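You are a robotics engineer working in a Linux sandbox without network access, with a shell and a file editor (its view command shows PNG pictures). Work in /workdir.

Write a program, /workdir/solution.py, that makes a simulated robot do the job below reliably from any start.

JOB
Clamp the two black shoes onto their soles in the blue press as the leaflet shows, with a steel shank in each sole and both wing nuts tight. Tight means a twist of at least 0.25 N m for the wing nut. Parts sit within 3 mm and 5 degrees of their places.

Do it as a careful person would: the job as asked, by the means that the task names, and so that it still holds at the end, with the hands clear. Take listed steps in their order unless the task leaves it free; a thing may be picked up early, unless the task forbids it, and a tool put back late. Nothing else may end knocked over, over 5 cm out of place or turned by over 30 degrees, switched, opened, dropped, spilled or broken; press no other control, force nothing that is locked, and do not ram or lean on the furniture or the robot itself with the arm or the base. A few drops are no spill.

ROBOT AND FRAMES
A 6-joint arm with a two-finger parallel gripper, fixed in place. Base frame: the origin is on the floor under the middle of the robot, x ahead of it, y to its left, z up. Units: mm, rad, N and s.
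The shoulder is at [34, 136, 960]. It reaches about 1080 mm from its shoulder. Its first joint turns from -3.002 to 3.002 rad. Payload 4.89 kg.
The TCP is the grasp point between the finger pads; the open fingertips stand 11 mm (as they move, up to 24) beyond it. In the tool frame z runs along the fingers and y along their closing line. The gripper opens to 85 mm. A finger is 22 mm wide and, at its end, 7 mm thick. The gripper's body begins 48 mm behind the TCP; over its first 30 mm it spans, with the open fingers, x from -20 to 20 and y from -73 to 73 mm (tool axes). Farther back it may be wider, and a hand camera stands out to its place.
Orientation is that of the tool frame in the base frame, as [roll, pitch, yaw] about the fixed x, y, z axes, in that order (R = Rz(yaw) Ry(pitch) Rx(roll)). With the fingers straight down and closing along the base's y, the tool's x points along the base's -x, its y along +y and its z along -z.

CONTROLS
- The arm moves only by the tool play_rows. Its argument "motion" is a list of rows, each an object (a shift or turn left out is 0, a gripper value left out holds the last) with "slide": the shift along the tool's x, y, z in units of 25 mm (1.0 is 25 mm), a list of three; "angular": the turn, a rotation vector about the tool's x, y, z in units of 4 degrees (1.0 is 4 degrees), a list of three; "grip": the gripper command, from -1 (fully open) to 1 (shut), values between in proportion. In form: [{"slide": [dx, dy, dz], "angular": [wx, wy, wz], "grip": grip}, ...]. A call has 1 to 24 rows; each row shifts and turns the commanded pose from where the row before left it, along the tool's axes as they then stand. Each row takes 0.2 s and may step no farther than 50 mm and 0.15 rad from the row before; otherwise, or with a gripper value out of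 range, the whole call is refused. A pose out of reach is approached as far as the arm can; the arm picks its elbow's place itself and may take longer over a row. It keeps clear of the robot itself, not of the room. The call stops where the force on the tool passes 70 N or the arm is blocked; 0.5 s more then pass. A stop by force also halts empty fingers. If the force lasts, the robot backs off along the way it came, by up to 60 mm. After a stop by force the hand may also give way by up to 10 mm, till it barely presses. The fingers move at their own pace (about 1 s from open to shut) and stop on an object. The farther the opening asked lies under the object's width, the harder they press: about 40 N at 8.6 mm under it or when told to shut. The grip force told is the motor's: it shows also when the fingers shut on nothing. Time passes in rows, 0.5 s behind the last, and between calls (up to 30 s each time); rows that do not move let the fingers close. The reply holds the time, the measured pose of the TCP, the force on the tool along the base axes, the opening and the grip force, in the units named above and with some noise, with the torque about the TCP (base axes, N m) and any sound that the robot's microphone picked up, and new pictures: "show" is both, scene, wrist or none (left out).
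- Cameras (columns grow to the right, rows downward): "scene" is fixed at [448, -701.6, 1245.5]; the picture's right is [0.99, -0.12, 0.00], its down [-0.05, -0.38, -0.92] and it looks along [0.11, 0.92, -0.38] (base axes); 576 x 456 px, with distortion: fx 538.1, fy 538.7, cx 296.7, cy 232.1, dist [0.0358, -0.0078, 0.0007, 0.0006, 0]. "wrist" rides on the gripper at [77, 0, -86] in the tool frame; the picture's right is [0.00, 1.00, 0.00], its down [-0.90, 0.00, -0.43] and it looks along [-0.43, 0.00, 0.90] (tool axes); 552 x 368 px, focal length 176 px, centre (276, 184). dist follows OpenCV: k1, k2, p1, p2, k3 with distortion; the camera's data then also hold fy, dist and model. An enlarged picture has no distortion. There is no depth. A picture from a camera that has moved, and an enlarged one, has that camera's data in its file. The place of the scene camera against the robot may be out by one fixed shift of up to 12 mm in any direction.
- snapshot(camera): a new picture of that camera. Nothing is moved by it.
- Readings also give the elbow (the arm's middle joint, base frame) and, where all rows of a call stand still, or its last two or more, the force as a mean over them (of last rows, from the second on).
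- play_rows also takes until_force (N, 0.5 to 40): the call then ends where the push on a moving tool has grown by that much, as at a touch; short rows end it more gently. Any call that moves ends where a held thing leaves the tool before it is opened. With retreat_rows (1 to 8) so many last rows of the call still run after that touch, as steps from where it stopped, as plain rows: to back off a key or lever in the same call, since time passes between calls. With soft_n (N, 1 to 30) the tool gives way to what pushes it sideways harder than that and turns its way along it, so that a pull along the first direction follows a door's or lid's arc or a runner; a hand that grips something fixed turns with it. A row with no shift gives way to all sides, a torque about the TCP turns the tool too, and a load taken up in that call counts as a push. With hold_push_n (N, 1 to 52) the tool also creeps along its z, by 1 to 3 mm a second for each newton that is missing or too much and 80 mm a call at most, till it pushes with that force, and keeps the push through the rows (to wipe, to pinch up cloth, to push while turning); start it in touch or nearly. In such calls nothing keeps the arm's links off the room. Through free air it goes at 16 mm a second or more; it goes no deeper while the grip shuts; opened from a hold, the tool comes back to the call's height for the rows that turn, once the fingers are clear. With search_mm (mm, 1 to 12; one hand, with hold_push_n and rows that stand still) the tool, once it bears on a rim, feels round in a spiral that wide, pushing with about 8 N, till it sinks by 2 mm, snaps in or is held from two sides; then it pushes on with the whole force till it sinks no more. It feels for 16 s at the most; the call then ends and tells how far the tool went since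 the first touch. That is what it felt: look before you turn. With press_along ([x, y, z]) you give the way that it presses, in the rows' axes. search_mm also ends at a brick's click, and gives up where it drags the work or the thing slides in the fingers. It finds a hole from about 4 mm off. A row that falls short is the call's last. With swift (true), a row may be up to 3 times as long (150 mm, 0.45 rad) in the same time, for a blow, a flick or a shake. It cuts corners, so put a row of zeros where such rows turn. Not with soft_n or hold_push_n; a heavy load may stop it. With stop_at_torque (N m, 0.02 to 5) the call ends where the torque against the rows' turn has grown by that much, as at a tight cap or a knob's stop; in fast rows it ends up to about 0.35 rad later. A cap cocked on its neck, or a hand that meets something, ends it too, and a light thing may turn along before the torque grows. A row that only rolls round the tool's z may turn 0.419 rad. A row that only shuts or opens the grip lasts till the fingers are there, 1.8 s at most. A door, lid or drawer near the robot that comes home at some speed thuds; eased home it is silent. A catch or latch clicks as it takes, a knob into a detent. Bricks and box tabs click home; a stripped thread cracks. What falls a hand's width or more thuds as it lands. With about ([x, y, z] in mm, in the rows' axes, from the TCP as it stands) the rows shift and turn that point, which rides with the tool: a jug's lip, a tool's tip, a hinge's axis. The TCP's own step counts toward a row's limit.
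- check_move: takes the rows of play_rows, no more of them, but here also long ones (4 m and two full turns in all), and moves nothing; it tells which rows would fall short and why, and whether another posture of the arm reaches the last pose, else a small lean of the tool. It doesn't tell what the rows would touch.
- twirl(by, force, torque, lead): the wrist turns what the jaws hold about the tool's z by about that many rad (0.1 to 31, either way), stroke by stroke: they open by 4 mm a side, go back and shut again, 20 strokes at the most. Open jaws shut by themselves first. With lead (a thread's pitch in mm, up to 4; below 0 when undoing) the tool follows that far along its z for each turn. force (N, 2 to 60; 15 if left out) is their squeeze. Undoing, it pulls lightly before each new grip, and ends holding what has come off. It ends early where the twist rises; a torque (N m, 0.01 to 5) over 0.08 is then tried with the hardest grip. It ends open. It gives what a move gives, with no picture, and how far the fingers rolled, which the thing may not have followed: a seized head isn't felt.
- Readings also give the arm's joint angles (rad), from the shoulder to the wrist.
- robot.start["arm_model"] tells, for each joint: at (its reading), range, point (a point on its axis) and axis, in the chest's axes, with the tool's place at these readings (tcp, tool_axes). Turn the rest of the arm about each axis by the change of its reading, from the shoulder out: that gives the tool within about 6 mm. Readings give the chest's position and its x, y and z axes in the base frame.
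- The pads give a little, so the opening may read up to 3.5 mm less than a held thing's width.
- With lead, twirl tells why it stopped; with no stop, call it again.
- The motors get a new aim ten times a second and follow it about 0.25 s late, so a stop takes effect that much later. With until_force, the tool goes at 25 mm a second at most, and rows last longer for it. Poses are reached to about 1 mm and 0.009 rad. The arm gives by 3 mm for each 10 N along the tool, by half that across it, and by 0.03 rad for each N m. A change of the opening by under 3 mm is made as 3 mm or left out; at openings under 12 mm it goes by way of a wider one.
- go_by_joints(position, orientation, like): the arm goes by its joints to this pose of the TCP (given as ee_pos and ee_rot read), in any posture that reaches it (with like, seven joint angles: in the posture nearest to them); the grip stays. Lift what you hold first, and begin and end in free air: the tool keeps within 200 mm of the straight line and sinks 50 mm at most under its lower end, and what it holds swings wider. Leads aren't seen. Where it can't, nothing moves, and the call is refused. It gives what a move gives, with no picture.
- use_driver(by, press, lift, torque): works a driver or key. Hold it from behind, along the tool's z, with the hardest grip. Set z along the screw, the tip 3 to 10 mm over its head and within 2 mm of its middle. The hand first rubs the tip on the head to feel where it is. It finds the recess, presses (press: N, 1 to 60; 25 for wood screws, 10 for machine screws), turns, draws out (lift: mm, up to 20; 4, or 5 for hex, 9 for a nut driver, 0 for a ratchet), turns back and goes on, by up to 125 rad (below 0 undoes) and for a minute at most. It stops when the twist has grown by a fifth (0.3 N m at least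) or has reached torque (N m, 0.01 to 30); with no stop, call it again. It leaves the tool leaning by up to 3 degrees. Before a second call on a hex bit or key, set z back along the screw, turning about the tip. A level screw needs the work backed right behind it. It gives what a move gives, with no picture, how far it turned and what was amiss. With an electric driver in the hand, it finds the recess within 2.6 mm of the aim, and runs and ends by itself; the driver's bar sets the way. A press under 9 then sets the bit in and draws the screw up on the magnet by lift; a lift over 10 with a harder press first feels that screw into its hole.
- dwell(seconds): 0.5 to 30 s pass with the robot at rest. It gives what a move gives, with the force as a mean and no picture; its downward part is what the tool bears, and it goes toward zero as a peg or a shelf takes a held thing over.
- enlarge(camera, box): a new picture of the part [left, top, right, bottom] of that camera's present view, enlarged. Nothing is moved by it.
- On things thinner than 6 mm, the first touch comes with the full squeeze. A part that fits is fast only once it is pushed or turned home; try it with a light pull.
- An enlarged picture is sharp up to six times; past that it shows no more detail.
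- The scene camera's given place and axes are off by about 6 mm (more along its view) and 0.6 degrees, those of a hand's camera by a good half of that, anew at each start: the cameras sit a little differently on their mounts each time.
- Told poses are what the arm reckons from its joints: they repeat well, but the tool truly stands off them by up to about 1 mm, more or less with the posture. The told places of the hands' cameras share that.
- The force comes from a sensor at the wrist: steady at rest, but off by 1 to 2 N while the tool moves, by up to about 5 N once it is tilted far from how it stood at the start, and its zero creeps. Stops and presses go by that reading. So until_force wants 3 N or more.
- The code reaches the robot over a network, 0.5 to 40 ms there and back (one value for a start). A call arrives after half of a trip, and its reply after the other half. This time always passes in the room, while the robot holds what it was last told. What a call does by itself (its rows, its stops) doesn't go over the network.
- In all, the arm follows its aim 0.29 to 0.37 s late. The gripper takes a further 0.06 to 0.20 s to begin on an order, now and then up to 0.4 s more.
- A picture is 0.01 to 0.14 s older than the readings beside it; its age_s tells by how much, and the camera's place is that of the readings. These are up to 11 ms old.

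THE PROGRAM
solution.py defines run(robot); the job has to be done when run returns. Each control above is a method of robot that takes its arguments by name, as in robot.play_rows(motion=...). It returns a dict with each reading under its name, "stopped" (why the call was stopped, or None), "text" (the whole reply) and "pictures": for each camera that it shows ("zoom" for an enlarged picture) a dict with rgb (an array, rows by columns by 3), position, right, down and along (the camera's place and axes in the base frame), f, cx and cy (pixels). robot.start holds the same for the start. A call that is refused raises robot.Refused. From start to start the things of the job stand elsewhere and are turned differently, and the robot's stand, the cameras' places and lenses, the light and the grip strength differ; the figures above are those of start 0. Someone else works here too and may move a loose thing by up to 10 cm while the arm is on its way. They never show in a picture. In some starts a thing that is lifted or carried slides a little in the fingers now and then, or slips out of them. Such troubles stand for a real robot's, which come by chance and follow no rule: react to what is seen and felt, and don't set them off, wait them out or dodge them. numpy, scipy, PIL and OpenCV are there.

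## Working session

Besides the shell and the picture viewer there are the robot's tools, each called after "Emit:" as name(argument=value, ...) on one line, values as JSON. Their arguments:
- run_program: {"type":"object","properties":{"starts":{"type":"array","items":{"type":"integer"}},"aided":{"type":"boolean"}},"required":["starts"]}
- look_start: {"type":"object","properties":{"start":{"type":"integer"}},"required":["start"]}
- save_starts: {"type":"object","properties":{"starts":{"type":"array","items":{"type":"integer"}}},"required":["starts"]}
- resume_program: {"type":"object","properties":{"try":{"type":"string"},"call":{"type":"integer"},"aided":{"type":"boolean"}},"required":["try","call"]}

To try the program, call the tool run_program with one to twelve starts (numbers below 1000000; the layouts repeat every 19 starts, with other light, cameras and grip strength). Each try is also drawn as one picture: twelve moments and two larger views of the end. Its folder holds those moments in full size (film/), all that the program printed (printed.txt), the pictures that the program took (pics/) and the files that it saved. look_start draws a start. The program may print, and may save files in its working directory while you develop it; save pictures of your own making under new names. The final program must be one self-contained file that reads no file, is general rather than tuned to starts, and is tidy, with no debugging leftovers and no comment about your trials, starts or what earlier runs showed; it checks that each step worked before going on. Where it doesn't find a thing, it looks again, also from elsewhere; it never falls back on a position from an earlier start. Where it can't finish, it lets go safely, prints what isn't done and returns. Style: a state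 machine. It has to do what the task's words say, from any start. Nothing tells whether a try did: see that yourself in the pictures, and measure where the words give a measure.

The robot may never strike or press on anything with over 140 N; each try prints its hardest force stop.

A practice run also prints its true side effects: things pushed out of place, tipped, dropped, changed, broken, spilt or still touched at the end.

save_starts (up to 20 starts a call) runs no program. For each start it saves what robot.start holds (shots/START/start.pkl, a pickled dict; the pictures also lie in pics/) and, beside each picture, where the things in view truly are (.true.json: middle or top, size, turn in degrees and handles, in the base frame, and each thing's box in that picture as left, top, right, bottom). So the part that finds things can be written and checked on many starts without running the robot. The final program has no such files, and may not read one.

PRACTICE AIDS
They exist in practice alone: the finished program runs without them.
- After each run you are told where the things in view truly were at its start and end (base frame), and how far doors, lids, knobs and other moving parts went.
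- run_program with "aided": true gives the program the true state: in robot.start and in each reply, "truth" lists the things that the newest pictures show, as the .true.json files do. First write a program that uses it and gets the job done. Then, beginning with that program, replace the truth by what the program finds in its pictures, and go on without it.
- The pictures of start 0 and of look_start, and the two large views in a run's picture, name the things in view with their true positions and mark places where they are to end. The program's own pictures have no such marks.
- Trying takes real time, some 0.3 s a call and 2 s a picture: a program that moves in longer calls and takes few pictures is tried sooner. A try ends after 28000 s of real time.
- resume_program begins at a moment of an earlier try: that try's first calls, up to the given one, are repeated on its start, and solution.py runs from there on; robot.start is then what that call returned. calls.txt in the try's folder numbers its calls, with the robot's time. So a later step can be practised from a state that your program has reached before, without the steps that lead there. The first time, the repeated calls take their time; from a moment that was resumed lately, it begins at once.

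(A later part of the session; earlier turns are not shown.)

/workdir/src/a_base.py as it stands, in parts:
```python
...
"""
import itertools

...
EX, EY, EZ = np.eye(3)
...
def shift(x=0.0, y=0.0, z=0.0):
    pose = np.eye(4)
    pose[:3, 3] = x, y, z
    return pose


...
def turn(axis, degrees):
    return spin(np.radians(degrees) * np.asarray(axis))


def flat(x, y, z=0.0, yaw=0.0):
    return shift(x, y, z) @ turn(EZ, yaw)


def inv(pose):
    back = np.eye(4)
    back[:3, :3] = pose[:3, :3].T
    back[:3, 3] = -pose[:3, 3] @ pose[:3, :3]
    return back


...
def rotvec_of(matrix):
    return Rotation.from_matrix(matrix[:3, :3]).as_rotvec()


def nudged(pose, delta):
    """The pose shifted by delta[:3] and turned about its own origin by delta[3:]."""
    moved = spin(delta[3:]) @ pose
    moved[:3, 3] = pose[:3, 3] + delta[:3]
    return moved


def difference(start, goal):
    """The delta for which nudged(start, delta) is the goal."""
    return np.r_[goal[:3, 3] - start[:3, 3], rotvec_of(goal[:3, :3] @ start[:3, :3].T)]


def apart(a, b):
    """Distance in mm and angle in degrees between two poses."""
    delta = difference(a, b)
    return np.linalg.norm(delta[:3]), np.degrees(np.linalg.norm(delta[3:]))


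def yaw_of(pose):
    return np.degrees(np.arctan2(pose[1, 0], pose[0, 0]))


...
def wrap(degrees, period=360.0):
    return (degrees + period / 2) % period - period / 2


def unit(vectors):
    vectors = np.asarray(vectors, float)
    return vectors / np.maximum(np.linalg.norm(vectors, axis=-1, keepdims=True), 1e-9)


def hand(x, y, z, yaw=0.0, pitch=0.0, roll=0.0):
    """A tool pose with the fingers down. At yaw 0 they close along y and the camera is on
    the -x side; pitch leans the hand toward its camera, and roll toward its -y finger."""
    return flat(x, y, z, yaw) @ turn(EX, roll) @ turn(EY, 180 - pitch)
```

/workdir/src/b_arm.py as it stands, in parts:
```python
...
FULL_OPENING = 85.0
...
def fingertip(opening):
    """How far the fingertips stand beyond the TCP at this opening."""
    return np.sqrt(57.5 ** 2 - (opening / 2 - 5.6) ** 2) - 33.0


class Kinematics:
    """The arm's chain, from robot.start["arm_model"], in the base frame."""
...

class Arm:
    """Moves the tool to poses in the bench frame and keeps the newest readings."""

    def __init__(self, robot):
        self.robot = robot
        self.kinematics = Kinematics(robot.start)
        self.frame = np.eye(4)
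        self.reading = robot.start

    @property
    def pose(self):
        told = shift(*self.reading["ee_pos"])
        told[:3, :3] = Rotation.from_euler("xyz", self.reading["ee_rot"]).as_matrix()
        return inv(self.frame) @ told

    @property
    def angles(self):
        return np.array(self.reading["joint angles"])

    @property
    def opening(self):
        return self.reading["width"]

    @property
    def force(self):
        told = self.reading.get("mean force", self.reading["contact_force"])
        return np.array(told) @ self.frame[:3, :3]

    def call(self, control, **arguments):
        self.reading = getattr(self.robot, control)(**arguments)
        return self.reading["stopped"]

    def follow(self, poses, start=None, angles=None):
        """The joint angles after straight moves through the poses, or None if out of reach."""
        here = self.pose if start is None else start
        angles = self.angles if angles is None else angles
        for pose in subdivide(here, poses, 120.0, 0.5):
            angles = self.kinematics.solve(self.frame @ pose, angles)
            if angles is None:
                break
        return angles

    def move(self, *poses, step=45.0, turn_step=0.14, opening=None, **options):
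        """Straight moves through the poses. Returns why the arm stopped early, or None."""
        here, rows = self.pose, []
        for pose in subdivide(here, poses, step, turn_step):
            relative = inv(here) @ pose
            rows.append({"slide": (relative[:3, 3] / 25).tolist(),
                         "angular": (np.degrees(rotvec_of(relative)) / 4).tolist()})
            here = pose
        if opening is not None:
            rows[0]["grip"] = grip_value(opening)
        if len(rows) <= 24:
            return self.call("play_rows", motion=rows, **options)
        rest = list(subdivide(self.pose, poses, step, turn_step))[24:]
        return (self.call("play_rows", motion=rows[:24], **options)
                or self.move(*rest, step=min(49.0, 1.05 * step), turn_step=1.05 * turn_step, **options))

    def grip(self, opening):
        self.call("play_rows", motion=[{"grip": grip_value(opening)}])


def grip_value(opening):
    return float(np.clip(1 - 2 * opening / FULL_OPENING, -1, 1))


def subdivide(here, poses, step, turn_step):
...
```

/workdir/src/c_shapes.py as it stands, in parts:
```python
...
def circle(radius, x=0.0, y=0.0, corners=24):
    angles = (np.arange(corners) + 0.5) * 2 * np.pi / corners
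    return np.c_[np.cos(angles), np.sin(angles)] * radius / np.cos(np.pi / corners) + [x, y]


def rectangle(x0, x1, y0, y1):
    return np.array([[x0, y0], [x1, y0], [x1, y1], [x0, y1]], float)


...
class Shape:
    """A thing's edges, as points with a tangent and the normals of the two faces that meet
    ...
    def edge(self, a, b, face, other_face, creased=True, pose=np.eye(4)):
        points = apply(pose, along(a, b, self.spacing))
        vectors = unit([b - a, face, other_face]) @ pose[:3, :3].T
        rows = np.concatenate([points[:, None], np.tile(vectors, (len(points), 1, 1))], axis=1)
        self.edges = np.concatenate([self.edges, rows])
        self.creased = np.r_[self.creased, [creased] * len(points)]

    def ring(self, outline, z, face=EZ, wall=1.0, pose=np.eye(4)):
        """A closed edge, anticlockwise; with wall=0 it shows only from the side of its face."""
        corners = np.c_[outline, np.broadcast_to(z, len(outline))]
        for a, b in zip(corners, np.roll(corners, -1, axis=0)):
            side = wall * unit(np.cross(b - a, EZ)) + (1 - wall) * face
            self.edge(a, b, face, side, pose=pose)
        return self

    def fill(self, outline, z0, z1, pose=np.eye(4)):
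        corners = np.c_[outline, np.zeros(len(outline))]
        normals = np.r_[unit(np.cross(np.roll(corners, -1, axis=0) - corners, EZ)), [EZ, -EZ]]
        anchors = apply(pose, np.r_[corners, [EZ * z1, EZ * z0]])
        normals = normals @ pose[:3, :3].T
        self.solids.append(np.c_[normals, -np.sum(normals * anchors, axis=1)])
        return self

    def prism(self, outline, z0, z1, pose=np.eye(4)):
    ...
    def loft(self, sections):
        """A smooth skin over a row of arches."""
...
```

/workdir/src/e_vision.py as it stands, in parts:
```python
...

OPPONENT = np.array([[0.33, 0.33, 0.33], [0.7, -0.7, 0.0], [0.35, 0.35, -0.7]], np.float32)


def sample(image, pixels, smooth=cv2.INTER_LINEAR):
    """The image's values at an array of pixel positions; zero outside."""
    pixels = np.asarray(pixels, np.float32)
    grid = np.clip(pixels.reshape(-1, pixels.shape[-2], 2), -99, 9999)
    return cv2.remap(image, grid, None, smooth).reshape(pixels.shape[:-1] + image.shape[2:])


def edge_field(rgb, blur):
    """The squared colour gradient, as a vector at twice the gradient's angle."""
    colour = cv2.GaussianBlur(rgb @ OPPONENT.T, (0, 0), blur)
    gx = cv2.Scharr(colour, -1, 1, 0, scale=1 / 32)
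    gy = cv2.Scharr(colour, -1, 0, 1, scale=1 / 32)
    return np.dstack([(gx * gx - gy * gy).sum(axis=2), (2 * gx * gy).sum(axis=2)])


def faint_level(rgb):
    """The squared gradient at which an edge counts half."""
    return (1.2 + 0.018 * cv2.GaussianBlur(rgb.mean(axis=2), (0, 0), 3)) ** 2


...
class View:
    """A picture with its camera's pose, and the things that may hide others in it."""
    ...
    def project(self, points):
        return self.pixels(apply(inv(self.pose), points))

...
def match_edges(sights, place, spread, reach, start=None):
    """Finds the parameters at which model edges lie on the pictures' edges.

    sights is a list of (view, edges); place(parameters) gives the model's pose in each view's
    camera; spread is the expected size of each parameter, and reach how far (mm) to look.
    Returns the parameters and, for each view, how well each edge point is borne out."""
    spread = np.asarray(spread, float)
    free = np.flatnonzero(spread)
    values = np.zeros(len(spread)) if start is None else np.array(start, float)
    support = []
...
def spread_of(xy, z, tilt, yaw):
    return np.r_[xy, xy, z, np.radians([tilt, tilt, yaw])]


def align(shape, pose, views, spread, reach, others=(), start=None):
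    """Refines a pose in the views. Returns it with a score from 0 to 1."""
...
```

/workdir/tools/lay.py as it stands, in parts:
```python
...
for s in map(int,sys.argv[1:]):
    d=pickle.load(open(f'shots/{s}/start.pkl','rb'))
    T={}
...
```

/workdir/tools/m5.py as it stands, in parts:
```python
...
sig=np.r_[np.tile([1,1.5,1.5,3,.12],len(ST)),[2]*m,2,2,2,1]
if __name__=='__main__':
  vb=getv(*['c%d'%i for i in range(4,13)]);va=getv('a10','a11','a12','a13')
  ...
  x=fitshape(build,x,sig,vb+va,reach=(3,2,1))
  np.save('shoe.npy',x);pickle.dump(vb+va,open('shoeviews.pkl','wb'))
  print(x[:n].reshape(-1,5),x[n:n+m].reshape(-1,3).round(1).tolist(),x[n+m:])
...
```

View /workdir/v/a.png

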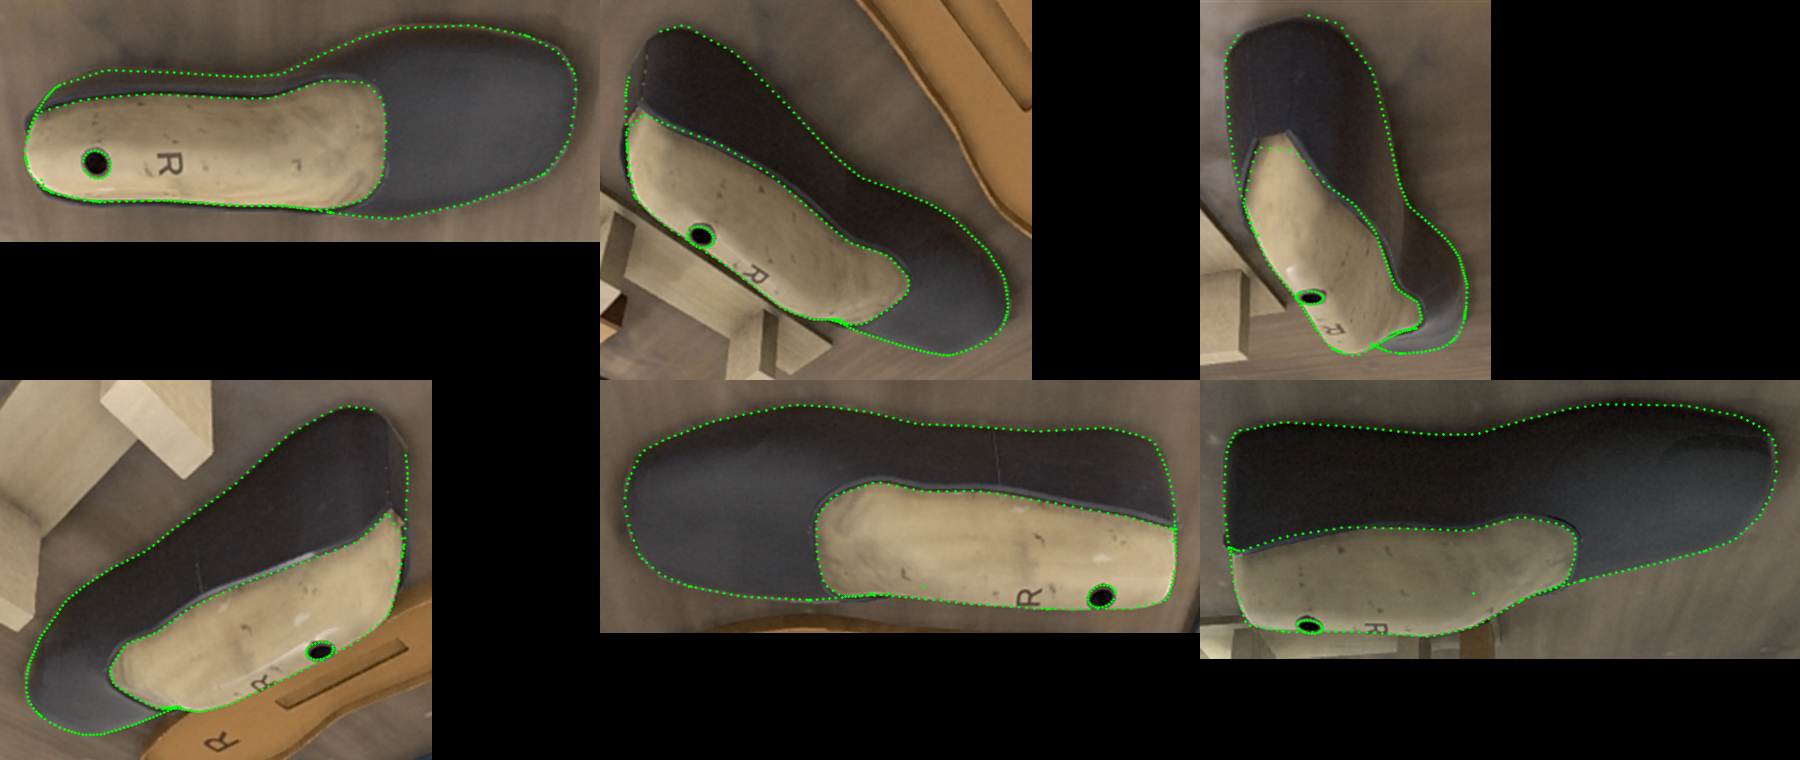

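```bash
cd /workdir; cat > src/d_parts.py <<'E'


# ---------------------------------------------------------------- the things

BENCH_HEIGHT = 740.0
BENCH_FRONT, BENCH_BACK, BENCH_SIDE = -165.0, 335.0, 562.0
PLATE_TOP, PAD_TOP, COLLAR_TOP, STUD_TOP = 16.0, 22.1, 119.4, 154.0
STUD_X, STUD_Y, SOLE_Y = -19.8, 116.15, 50.0
SOLE_FLOOR, SOLE_RIM = 6.0, 11.7
RECESS = np.array([-30.2, 3.7, 3.0])
LAST_HOLE = np.array([-72.4, 2.0, 74.5])
SADDLE_PIN_X, SADDLE_BAR_Z = -69.0, 15.2
REST_TOP = 52.0
THREAD_PITCH = 1.5
UPRIGHT = turn(EX, 90)

# The left sole and shoe; the right ones are their mirror images.
SOLE_OUTLINE = np.array([
    [113.2, 16.5], [108.0, 24.2], [92.0, 30.8], [75.9, 35.8], [56.0, 39.8], [39.0, 41.8],
    [25.1, 40.5], [9.0, 37.8], [-10.0, 33.2], [-30.0, 31.7], [-61.8, 29.1], [-81.1, 29.9],
    [-93.8, 27.7], [-102.1, 24.8], [-109.4, 18.7], [-112.7, 11.1], [-112.7, -11.2],
    [-109.4, -18.7], [-102.0, -24.8], [-93.9, -27.6], [-82.1, -29.8], [-66.0, -29.4],
    [-30.0, -25.6], [-17.0, -25.1], [-8.0, -26.7], [10.2, -33.6], [26.1, -39.3], [39.1, -42.7],
    [56.0, -42.9], [74.0, -41.5], [92.9, -37.7], [102.1, -35.0], [111.2, -29.2], [113.2, -24.7]])
GUIDE_PINS = np.array([[-110.0, 22.5], [-110.0, -22.5], [102.5, 30.5], [105.5, -36.5]])
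# x, right side, left side, height and roundness of each cross-section.
SHOE_SECTIONS = np.array(@SECTIONS@)
SHOE_TOPLINE = np.array(@TOPLINE@)


def sided(outline, side):
    """The outline of a left thing for side 1, its mirror image for side -1."""
    mirrored = np.array(outline, float)[::side]
    mirrored[:, 1] *= side
    return mirrored


def press_shape():
    shape = Shape(4).box(-123.6, 123.6, -135.9, 135.9, 0, PLATE_TOP - 0.8)
    shape.box(-122, 122, -101.9, 101.9, PLATE_TOP, PAD_TOP - 0.4)
    for side in (1, -1):
        shape.ring(sided(SOLE_OUTLINE + [0, SOLE_Y], side), PAD_TOP, wall=0)
        for x, y in sided(GUIDE_PINS + [0, SOLE_Y], side):
            shape.fill(circle(4.3, x, y, 6), PAD_TOP - 2, PAD_TOP + 11)
        for x in (-108.4, 108.4):
            shape.ring(circle(5.2, x, side * 121, 12), PLATE_TOP + 1.5, wall=0)
        for radius, z0, z1 in ((8.7, PLATE_TOP, 26.2), (4.9, 26.2, STUD_TOP - 1), (10.5, 109.4, COLLAR_TOP)):
            shape.prism(circle(radius, STUD_X, side * STUD_Y, 16), z0, z1)
    return shape


def sole_shape(side):
    outline = sided(SOLE_OUTLINE, side)
    shape = Shape(3).ring(outline, SOLE_RIM).ring(outline, 0, -EZ)
    shape.ring(sided(rectangle(-38.9, 38.9, -7.2, 7.2) + RECESS[:2], side), SOLE_FLOOR + 0.5, wall=0)
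    for half in (outline[outline[:, 0] < 0], outline[outline[:, 0] > -12]):
        shape.fill(half[ConvexHull(half).vertices], 0, SOLE_FLOOR)
    return shape


def shoe_shape(side):
    angles = np.linspace(0, np.pi, 13)
    across, up = np.cos(angles), np.abs(np.sin(angles))
    arches = [sided(np.c_[np.full(13, x),
                          (left + right + (left - right) * np.sign(across) * np.abs(across) ** power) / 2,
                          height * up ** power], side)
              for x, right, left, height, power in SHOE_SECTIONS]
    shape = Shape(4).loft(np.array(arches))
    shape.spacing = 2.5
    topline = sided(SHOE_TOPLINE, side)
    for a, b in zip(topline, np.roll(topline, -1, axis=0)):
        face = unit(np.cross(b - a, EZ)) + 2 * EZ
        shape.edge(a, b, face, face)
    return shape.ring(circle(4.7, LAST_HOLE[0], side * LAST_HOLE[1]), LAST_HOLE[2], wall=0)


def shank_shape():
    corner = np.array([[38.1, 2.2], [36.9, 5.1], [34.0, 6.3]])
    half = np.r_[corner, (corner * [-1, 1])[::-1]]
    return Shape(2).prism(np.r_[half, -half], 0, 2.2)


def saddle_shape():
    shape = Shape(3).box(-83.8, 83.8, -11.9, 11.9, SADDLE_BAR_Z, 31)
    shape.prism(np.array([[67.7, -28], [83.8, -30.8], [83.8, SADDLE_BAR_Z], [67.7, SADDLE_BAR_Z]]),
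                -11.9, 11.9, UPRIGHT)
    return shape.prism(circle(3.3, SADDLE_PIN_X, 0, 8), -1, SADDLE_BAR_Z)


def beam_shape():
    shape = Shape(3).box(-131.1, 131.1, -14, 14, -9, 9)
    for x, z in itertools.product((-STUD_Y, STUD_Y), (-9, 9)):
        shape.ring(circle(5.8, x), z, np.sign(z) * EZ, wall=0)
    return shape


def washer_shape():
    return Shape(1.5).prism(circle(14, corners=32), 0, 2).ring(circle(5.4), 2, wall=0)


def nut_shape():
    shape = Shape(1.5).prism(circle(10.3), 0, 11.2).ring(circle(5.2), 11.2, wall=0)
    shape.ring(circle(5.2), 0, -EZ, wall=0)
    wing = np.array([[9.7, 2.7], [18.8, 5.5], [22.6, 18.5], [21.2, 21.6], [13.3, 21.9], [9.1, 11.5]])
    for yaw in (0, 180):
        shape.prism(wing, -1.85, 1.85, turn(EZ, yaw) @ UPRIGHT)
    return shape


def board_shape():
    shape = Shape(4).box(-110, 110, -28, 28, 0, 7)
    return shape.prism(circle(3.9, 83.2, 0, 8), 7, 15).prism(circle(3.9, 18, 0, 8), 7, 24)


def rest_shape():
    shape = Shape(4).box(-86, 86, -20, 20, 0, 5)
    return shape.box(-58, -46, -17, 17, 5, REST_TOP).box(34, 46, -17, 17, 5, REST_TOP)


def room_shape():
    """The walls, the leaflet on its stand, and the fixture on the right of the work place."""
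    shape = Shape(20).fill(rectangle(BENCH_BACK, 900, -2000, 900), -700, 1500)
    shape.fill(rectangle(-2000, 900, BENCH_SIDE, 900), -700, 1500)
    shape.prism(np.array([[131, 0], [325, 0], [262, 270], [250, 270]]), -213, 213, UPRIGHT)
    return shape.box(-125, 110, -900, -563, 0, 10).box(-95, 110, -900, -580, 10, 105)


@functools.cache
def hand_shape(opening):
    tip, inner = fingertip(opening), opening / 2
    knuckle = 62 + 12 * opening / FULL_OPENING
    shape = Shape(6)
    across = turn(EZ, 90) @ UPRIGHT
    for pose in (across, turn(EZ, 180) @ across):
        shape.prism(np.array([[0, 0], [0, -38], [14, -38], [13, -24], [7.3, 0]]) + [inner, tip], -11, 11, pose)
        shape.prism(np.array([[2, -38], [2, -52], [32, -58], [32, -47], [14, -35]]) + [inner, tip], -14, 14, pose)
        shape.prism(np.array([[inner + 2, tip - 39], [min(inner, 7), -85], [knuckle, -92], [knuckle, -58],
                              [inner + 31, tip - 47]]), -19.5, 19.5, pose)
    shape.prism(circle(42, corners=12), -140, -70).prism(circle(50, corners=12), -300, -140)
    return shape.box(-64, -40, -25, 25, -140, -80).box(40, 102, -22, 22, -128, -88)


def finger_edges():
    """The outlines of the open finger pads, in the tool frame."""
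    shape = Shape(1.5)
    for y in (-42.6, 42.6):
        inward = -np.sign(y) * EY
        shape.edge(np.array([-11, y, -20]), np.array([-11, y, 7]), inward, -EX)
        shape.edge(np.array([-7, y, 11]), np.array([7, y, 11]), inward, EZ)
    return shape.edges


PRESS, ROOM = press_shape(), room_shape()
E
sed -i 's/^import itertools/import functools\nimport itertools/' src/a_base.py
cat > tools/putshoe.py <<'E'
import numpy as np,re,textwrap
def put(ST,TL):
    s=open('/workdir/src/d_parts.py').read()
    def fmt(A): return 'np.array([\n'+'\n'.join('    '+l for l in textwrap.wrap(' '.join(str(r).replace(' ','_')+',' for r in A),96)).replace('_',' ')[:-1]+'])'
    ST=[[round(float(v),1) for v in r[:4]]+[round(float(r[4]),2)] for r in ST];TL=np.round(TL,1).tolist()
    s=re.sub(r'SHOE_SECTIONS = np.array\(.*?\)\n','SHOE_SECTIONS = '+fmt(ST)+'\n',s,flags=re.S,count=1)
    s=re.sub(r'SHOE_TOPLINE = np.array\(.*?\)\n','SHOE_TOPLINE = '+fmt(TL)+'\n',s,flags=re.S,count=1)
    open('/workdir/src/d_parts.py','w').write(s)
if __name__=='__main__':
    x=np.load('shoe.npy');ST=x[:70].reshape(-1,5).copy();TL=x[70:-4].reshape(-1,3).copy()
    ST[:,0]-=.5;ST[:,1:3]=-(ST[:,2:0:-1]+.5);TL=((TL+[-.5,.5,0])*[1,-1,1])[::-1]
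    put(ST,TL)
E
python3 tools/putshoe.py
python3 - <<'E'
s=open('src/b_arm.py').read()
s=s[:s.index('class Arm:')]+'''class Arm:
    """Moves the tool to poses in the bench frame and keeps the newest readings.

    Rows add to the arm's aim, about which the measured pose scatters, so the aim is
    followed with a Kalman filter."""

    SCATTER = np.diag(np.r_[[0.35] * 3, [0.003] * 3] ** 2)

    def __init__(self, robot):
        self.robot = robot
        self.kinematics = Kinematics(robot.start)
        self.frame = np.eye(4)
        self.reading = robot.start
        self.aim, self.doubt = self.pose, self.SCATTER

    @property
    def pose(self):
        told = shift(*self.reading["ee_pos"])
        told[:3, :3] = Rotation.from_euler("xyz", self.reading["ee_rot"]).as_matrix()
        return inv(self.frame) @ told

    @property
    def angles(self):
        return np.array(self.reading["joint angles"])

    @property
    def opening(self):
        return self.reading["width"]

    @property
    def force(self):
        told = self.reading.get("mean force", self.reading["contact_force"])
        return np.array(told) @ self.frame[:3, :3]

    @property
    def torque(self):
        return np.array(self.reading["torque"]) @ self.frame[:3, :3]

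    def move_frame(self, change):
        self.frame, self.aim = self.frame @ change, inv(change) @ self.aim

    def play(self, rows, aim, **options):
        """Plays rows that lead to the aim. Returns why the arm stopped early, or None."""
        self.reading = self.robot.play_rows(motion=rows, **options)
        stopped = self.reading["stopped"]
        distance, angle = apart(aim, self.pose)
        if stopped or "hold_push_n" in options or distance > 8 or angle > 2:
            self.aim, self.doubt = self.pose, 9 * self.SCATTER
            return stopped or (None if "hold_push_n" in options else "fell short")
        lever = np.eye(6)
        lever[:3, 3:] = np.cross(aim[:3, 3] - self.aim[:3, 3], np.eye(3))
        doubt = lever @ self.doubt @ lever.T + 0.02 * self.SCATTER
        if max(apart(aim, self.aim)) > 2:
            gain = doubt @ np.linalg.inv(doubt + self.SCATTER)
            aim, doubt = nudged(aim, gain @ difference(aim, self.pose)), doubt - gain @ doubt
        self.aim, self.doubt = aim, doubt
        return None

    def move(self, *poses, step=45.0, turn_step=0.14, opening=None, **options):
        """Straight moves through the poses. Returns why the arm stopped early, or None."""
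        stations = list(subdivide(self.aim, poses, step, turn_step))
        for first in range(0, len(stations), 24):
            batch = stations[first:first + 24]
            rows = rows_through(self.aim, batch)
            if opening is not None:
                rows[0]["grip"] = grip_value(opening)
            stopped = self.play(rows, batch[-1], **options)
            if stopped:
                return stopped
        return None

    def grip(self, opening):
        self.play([{"grip": grip_value(opening)}, {}, {}], self.aim)

    def rest(self):
        self.play([{}, {}, {}], self.aim)


def rows_through(here, poses):
    steps = [inv(a) @ b for a, b in zip([here, *poses], poses)]
    return [{"slide": np.round(step[:3, 3] / 25, 6).tolist(),
             "angular": np.round(np.degrees(rotvec_of(step)) / 4, 6).tolist()} for step in steps]


'''+s[s.index('def grip_value'):]
open('src/b_arm.py','w').write(s)
E
cat >> src/e_vision.py <<'E'


class Plan:
    """A view redrawn as if taken straight down, for finding things anywhere in it.

    For each of a set of edge directions it holds how strong such an edge is near each cell."""

    DIRECTIONS, TILE = 12, 40

    def __init__(self, view, low, high, cell):
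        self.view, self.cell, self.low = view, cell, np.array(low, float)
        xs, ys = (np.arange(a, b, cell / 2) for a, b in zip(low, high))
        points = np.dstack([*np.meshgrid(xs, ys), np.zeros((len(ys), len(xs)))])
        pixels = view.project(points)
        rgb = sample(cv2.GaussianBlur(view.rgb, (0, 0), 0.2 * cell * view.focal / view.eye[2]), pixels)
        inside = np.all((pixels > 1) & (pixels < view.size - 2), axis=2).astype(np.uint8)
        field = edge_field(rgb, 0.6) * cv2.erode(inside, np.ones((5, 5)))[..., None]
        power = np.linalg.norm(field, axis=2) + 1e-6
        strength = power / (power + 2 * faint_level(rgb) + 0.5 * cv2.blur(power, (13, 13)))
        maps = []
        for angle in np.arange(self.DIRECTIONS) * 2 * np.pi / self.DIRECTIONS:
            agreement = np.maximum(field @ np.float32([np.cos(angle), np.sin(angle)]) / power, 0) ** 4
            near = cv2.GaussianBlur(cv2.dilate(strength * agreement, np.ones((3, 3))), (0, 0), 0.9)
            maps.append((255 * near[::2, ::2]).astype(np.uint8))
        self.border = int(260 / cell)
        maps = np.pad(maps, ((0, 0), *[(self.border, self.border + self.TILE)] * 2))
        self.windows = np.lib.stride_tricks.sliding_window_view(maps, (self.TILE, self.TILE), (1, 2))
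        self.tiles = [(x, y) for y in range(0, len(ys) // 2, self.TILE) for x in range(0, len(xs) // 2, self.TILE)
                      if inside[2 * y:2 * (y + self.TILE), 2 * x:2 * (x + self.TILE)].mean() > 0.1]

    def candidates(self, shape, posture, period):
        """Scores and poses at which the shape, lying in that posture, may be."""
        edges = shape.edges @ posture[:3, :3].T
        edges[:, 0] += posture[:3, 3]
        order = np.random.default_rng(0).permutation(len(edges))
        edges, creased = edges[order], shape.creased[order]
        radius = np.linalg.norm(edges[:, 0, :2], axis=1).max()
        yaws = np.arange(0, max(period, 1), np.degrees(1.8 * self.cell / radius))
        turns = Rotation.from_euler("z", yaws[:, None], degrees=True).as_matrix()
        eye = self.view.eye
        shrink = 1 - np.median(edges[creased, 0, 2]) / eye[2]
        found = []
        for tile in self.tiles:
            middle = self.low + (np.array(tile) + self.TILE // 2) * self.cell
            origin = np.r_[eye[:2] + (middle - eye[:2]) * shrink, 0]
            eyes = (eye - origin) @ turns
            facing = [eyes @ edges[:, k].T > np.sum(edges[:, k] * edges[:, 0], axis=1) for k in (2, 3)]
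            shown = (facing[0] != facing[1]) | (facing[0] & creased)
            picked = np.argsort(~shown, axis=1, kind="stable")[:, :min(96, shown.sum(axis=1).min())]
            ends = [(edges[picked, 0] + k * edges[picked, 1]) @ turns.transpose(0, 2, 1) + origin - eye
                    for k in (0, 1)]
            start, end = (eye[:2] - rays[..., :2] * eye[2] / rays[..., 2:] for rays in ends)
            angles = np.arctan2(*(end - start).transpose(2, 0, 1)) * -1
            direction = np.round(angles * self.DIRECTIONS / np.pi).astype(int) % self.DIRECTIONS
            cells = np.round((start - self.low) / self.cell).astype(int) + self.border - self.TILE // 2
            cells = np.clip(cells, 0, np.array(self.windows.shape[2:0:-1]) - 1)
            scores = self.windows[direction, cells[..., 1], cells[..., 0]].sum(axis=1, dtype=np.uint16)
            best = scores.max(axis=0)
            peaks = np.argwhere(best == cv2.dilate(best, np.ones((5, 5))))
            for y, x in peaks[np.argsort(best[tuple(peaks.T)])[-4:]]:
                place = origin[:2] + (np.array([x, y]) - self.TILE // 2) * self.cell * shrink
                found.append((best[y, x] / 255 / picked.shape[1],
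                              flat(*place, 0, yaws[scores[:, y, x].argmax()]) @ posture))
        return found
E
cat > /tmp/e.py <<'E'
import pickle,time
np.set_printoptions(precision=2,suppress=True,linewidth=200)
def findpress(pics):
    best=(None,0)
    for p in pics:
        v=View(p,shift(0,0,740));pl=Plan(v,(-300,-700),(1100,1100),4)
        c=sorted(pl.candidates(PRESS,np.eye(4),360),key=lambda c:-c[0])[:5]
        for s,T in c:
            T,sc=align(PRESS,T,[v],spread_of(10,10,.01,4),10)
            if sc>best[1]: best=T,sc
    return best
def run(robot):
    a=Arm(robot);T,sc=findpress(robot.start['pictures'].values());print('press',T[:3,3],yaw_of(T),sc)
    a.move_frame(flat(T[0,3],T[1,3],740,yaw_of(T)))
    LOG=[]
    def pic(tag,box):
        r=robot.enlarge(camera='wrist',box=box);LOG.append(dict(tag=tag,pic=r['pictures']['zoom'],tool=a.frame@a.pose,frame=a.frame,truth=r.get('truth'),width=a.opening))
    a.move(shift(0,0,max(0,320-a.aim[2,3]))@a.aim)
    for T in (hand(-10,0,300,-90),hand(-10,0,300,0),hand(-10,0,300,90),hand(0,0,200,0)):
        print(a.move(T));pic('cal',[110,30,442,251])
    for y in (450,300,150,-150,-300,-450):
        print(a.move(hand(50,y,300)),difference(hand(50,y,300),a.pose)*[1,1,1,57,57,57]);pic('survey',[120,0,432,208])
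    print(robot.check_move(motion=rows_through(a.aim,[hand(-350,0,300)])))
    pickle.dump(LOG,open('log.pkl','wb'))
E
cat src/*.py /tmp/e.py > solution.py; python3 - <<'E'
exec(open('solution.py').read())
for s in list(range(22))+[34,38,39]:
    d=pickle.load(open(f'shots/{s}/start.pkl','rb'));t=time.time()
    print(s,[(np.round(T[:3,3]),round(yaw_of(T),1),round(sc,2)) for T,sc in (findpress([d['pictures'][c]]) for c in ('wrist','scene'))].__repr__().replace('np.float64','').replace('array',''),round(time.time()-t,1))
E
```

```text
0 [(([482., 316.,  -1.]), (45.2), (0.86)), (([480., 319.,   5.]), (45.1), (0.79))] 3.8
1 [(([558., 393.,  -4.]), (45.2), (0.85)), (([565., 383.,  -6.]), (45.5), (0.58))] 3.7
2 [(([409., 391.,  -3.]), (45.3), (0.77)), (([408., 383., -11.]), (45.0), (0.77))] 5.0
3 [(([408., 321.,  -1.]), (44.5), (0.74)), (([415., 324., -11.]), (45.0), (0.75))] 4.2
4 [(([407., 316.,  -8.]), (45.5), (0.85)), (([394., 314.,   4.]), (44.6), (0.79))] 3.6
5 [(([482., 531.,   1.]), (45.2), (0.73)), (([470., 542.,   7.]), (45.1), (0.81))] 3.2
6 [(([337., 385.,  -1.]), (45.1), (0.84)), (([352., 390.,  -4.]), (44.5), (0.79))] 3.1
7 [(([551., 461.,  -4.]), (44.6), (0.79)), (([545., 450.,  -1.]), (44.7), (0.58))] 3.4
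8 [(([513., 354.,   0.]), (45.0), (0.87)), (([654., 179.,  11.]), (-135.3), (0.53))] 3.6
9 [(([559.,  88.,   4.]), (0.0), (0.72)), (([564.,  99.,   1.]), (0.1), (0.6))] 3.7
10 [(([478., 459.,  -5.]), (45.3), (0.79)), (([476., 465.,   8.]), (44.7), (0.79))] 3.5
11 [(([473., 393.,   4.]), (44.9), (0.82)), (([479., 399.,   5.]), (45.4), (0.81))] 3.2
12 [(([549., 387.,  -1.]), (45.1), (0.83)), (([547., 397.,  -2.]), (45.0), (0.78))] 2.9
13 [(([518., 430.,   8.]), (45.0), (0.6)), (([501., 431.,  -5.]), (45.3), (0.81))] 3.7
14 [(([405., 451.,   4.]), (44.7), (0.81)), (([416., 458.,  11.]), (44.7), (0.82))] 4.0
15 [(([516., 422.,   1.]), (45.0), (0.78)), (([518., 431.,   5.]), (45.4), (0.79))] 3.5
16 [(([443., 353.,   4.]), (45.2), (0.84)), (([227., 529.,  -0.]), (-45.0), (0.45))] 3.3
17 [(([372., 427.,   0.]), (45.2), (0.71)), (([520., 721.,  -4.]), (138.0), (0.43))] 3.3
18 [(([511., 357.,   1.]), (45.1), (0.86)), (([508., 355.,  -5.]), (45.3), (0.79))] 3.0
19 [(([478., 318.,  -9.]), (44.9), (0.77)), (([478., 309.,   6.]), (45.2), (0.81))] 2.9
20 [(([548., 387.,  -7.]), (44.8), (0.83)), (([539., 384.,   3.]), (45.0), (0.8))] 2.8
21 [(([402., 391.,   1.]), (45.5), (0.85)), (([601., 184., -25.]), (44.8), (0.42))] 3.1
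34 [(([511., 424.,  -1.]), (45.2), (0.84)), (([521., 429.,   1.]), (45.2), (0.81))] 3.2
38 [(([476., 321.,   0.]), (45.2), (0.79)), (([470., 332.,   3.]), (44.7), (0.76))] 3.3
39 [(([553., 390.,  -1.]), (44.9), (0.75)), (([312., 592., -26.]), (44.3), (0.42))] 3.5
```

```bash
cd /workdir && ls -la . src tools runs && wc -l src/*.py
```

```text
.:
total 120872
drwxr-xr-x  9 agent agent     4096 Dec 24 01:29 .
drwxr-xr-x 22 root  root      4096 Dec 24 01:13 ..
-rw-r--r--  1 agent agent      672 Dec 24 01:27 foot.npy
drwxr-xr-x  2 agent agent     4096 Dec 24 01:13 pics
drwxr-xr-x  7 agent agent     4096 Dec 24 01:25 runs
-rw-r--r--  1 agent agent     1176 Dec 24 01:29 shoe.npy
-rw-r--r--  1 agent agent 63384291 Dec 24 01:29 shoeviews.pkl
drwxr-xr-x 29 agent agent     4096 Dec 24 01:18 shots
-rw-r--r--  1 agent agent    34196 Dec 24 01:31 solution.py
drwxr-xr-x  2 agent agent     4096 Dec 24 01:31 src
drwxr-xr-x  3 agent agent     4096 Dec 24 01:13 start0
drwxr-xr-x  2 agent agent     4096 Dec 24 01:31 tools
drwxr-xr-x  2 agent agent     4096 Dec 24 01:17 v
-rw-r--r--  1 agent agent 60297411 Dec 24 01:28 views.pkl

runs:
total 28
drwxr-xr-x 7 agent agent 4096 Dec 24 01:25 .
drwxr-xr-x 9 agent agent 4096 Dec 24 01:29 ..
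drwxr-xr-x 4 agent agent 4096 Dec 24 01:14 001_start0
drwxr-xr-x 4 agent agent 4096 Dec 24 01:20 004_start12
drwxr-xr-x 4 agent agent 4096 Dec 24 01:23 005_start2
drwxr-xr-x 4 agent agent 4096 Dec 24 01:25 006_start2
drwxr-xr-x 4 agent agent 4096 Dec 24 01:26 007_start2

src:
total 48
drwxr-xr-x 2 agent agent  4096 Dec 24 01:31 .
drwxr-xr-x 9 agent agent  4096 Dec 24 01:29 ..
-rw-r--r-- 1 agent agent  2629 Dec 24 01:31 a_base.py
-rw-r--r-- 1 agent agent  6211 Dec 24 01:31 b_arm.py
-rw-r--r-- 1 agent agent  5069 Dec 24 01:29 c_shapes.py
-rw-r--r-- 1 agent agent  7461 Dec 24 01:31 d_parts.py
-rw-r--r-- 1 agent agent 11559 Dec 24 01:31 e_vision.py

tools:
total 68
drwxr-xr-x 2 agent agent 4096 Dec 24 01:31 .
drwxr-xr-x 9 agent agent 4096 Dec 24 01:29 ..
-rw-r--r-- 1 agent agent 4793 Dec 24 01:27 dev.py
-rw-r--r-- 1 agent agent  869 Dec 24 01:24 ex.py
-rw-r--r-- 1 agent agent 3423 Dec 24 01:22 explore1.py
-rw-r--r-- 1 agent agent  799 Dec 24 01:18 lay.py
-rw-r--r-- 1 agent agent  370 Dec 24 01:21 lg.py
-rw-r--r-- 1 agent agent 2043 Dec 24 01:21 m0.py
-rw-r--r-- 1 agent agent 1667 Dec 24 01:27 m1.py
-rw-r--r-- 1 agent agent 2297 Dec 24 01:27 m2.py
-rw-r--r-- 1 agent agent 3557 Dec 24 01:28 m3.py
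-rw-r--r-- 1 agent agent  695 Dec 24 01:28 m4.py
-rw-r--r-- 1 agent agent 1846 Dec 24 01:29 m5.py
-rw-r--r-- 1 agent agent 2237 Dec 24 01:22 mm.py
-rw-r--r-- 1 agent agent  723 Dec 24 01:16 mont.py
-rw-r--r-- 1 agent agent  825 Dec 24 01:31 putshoe.py
   97 src/a_base.py
  154 src/b_arm.py
  107 src/c_shapes.py
  165 src/d_parts.py
  215 src/e_vision.py
  738 total
```

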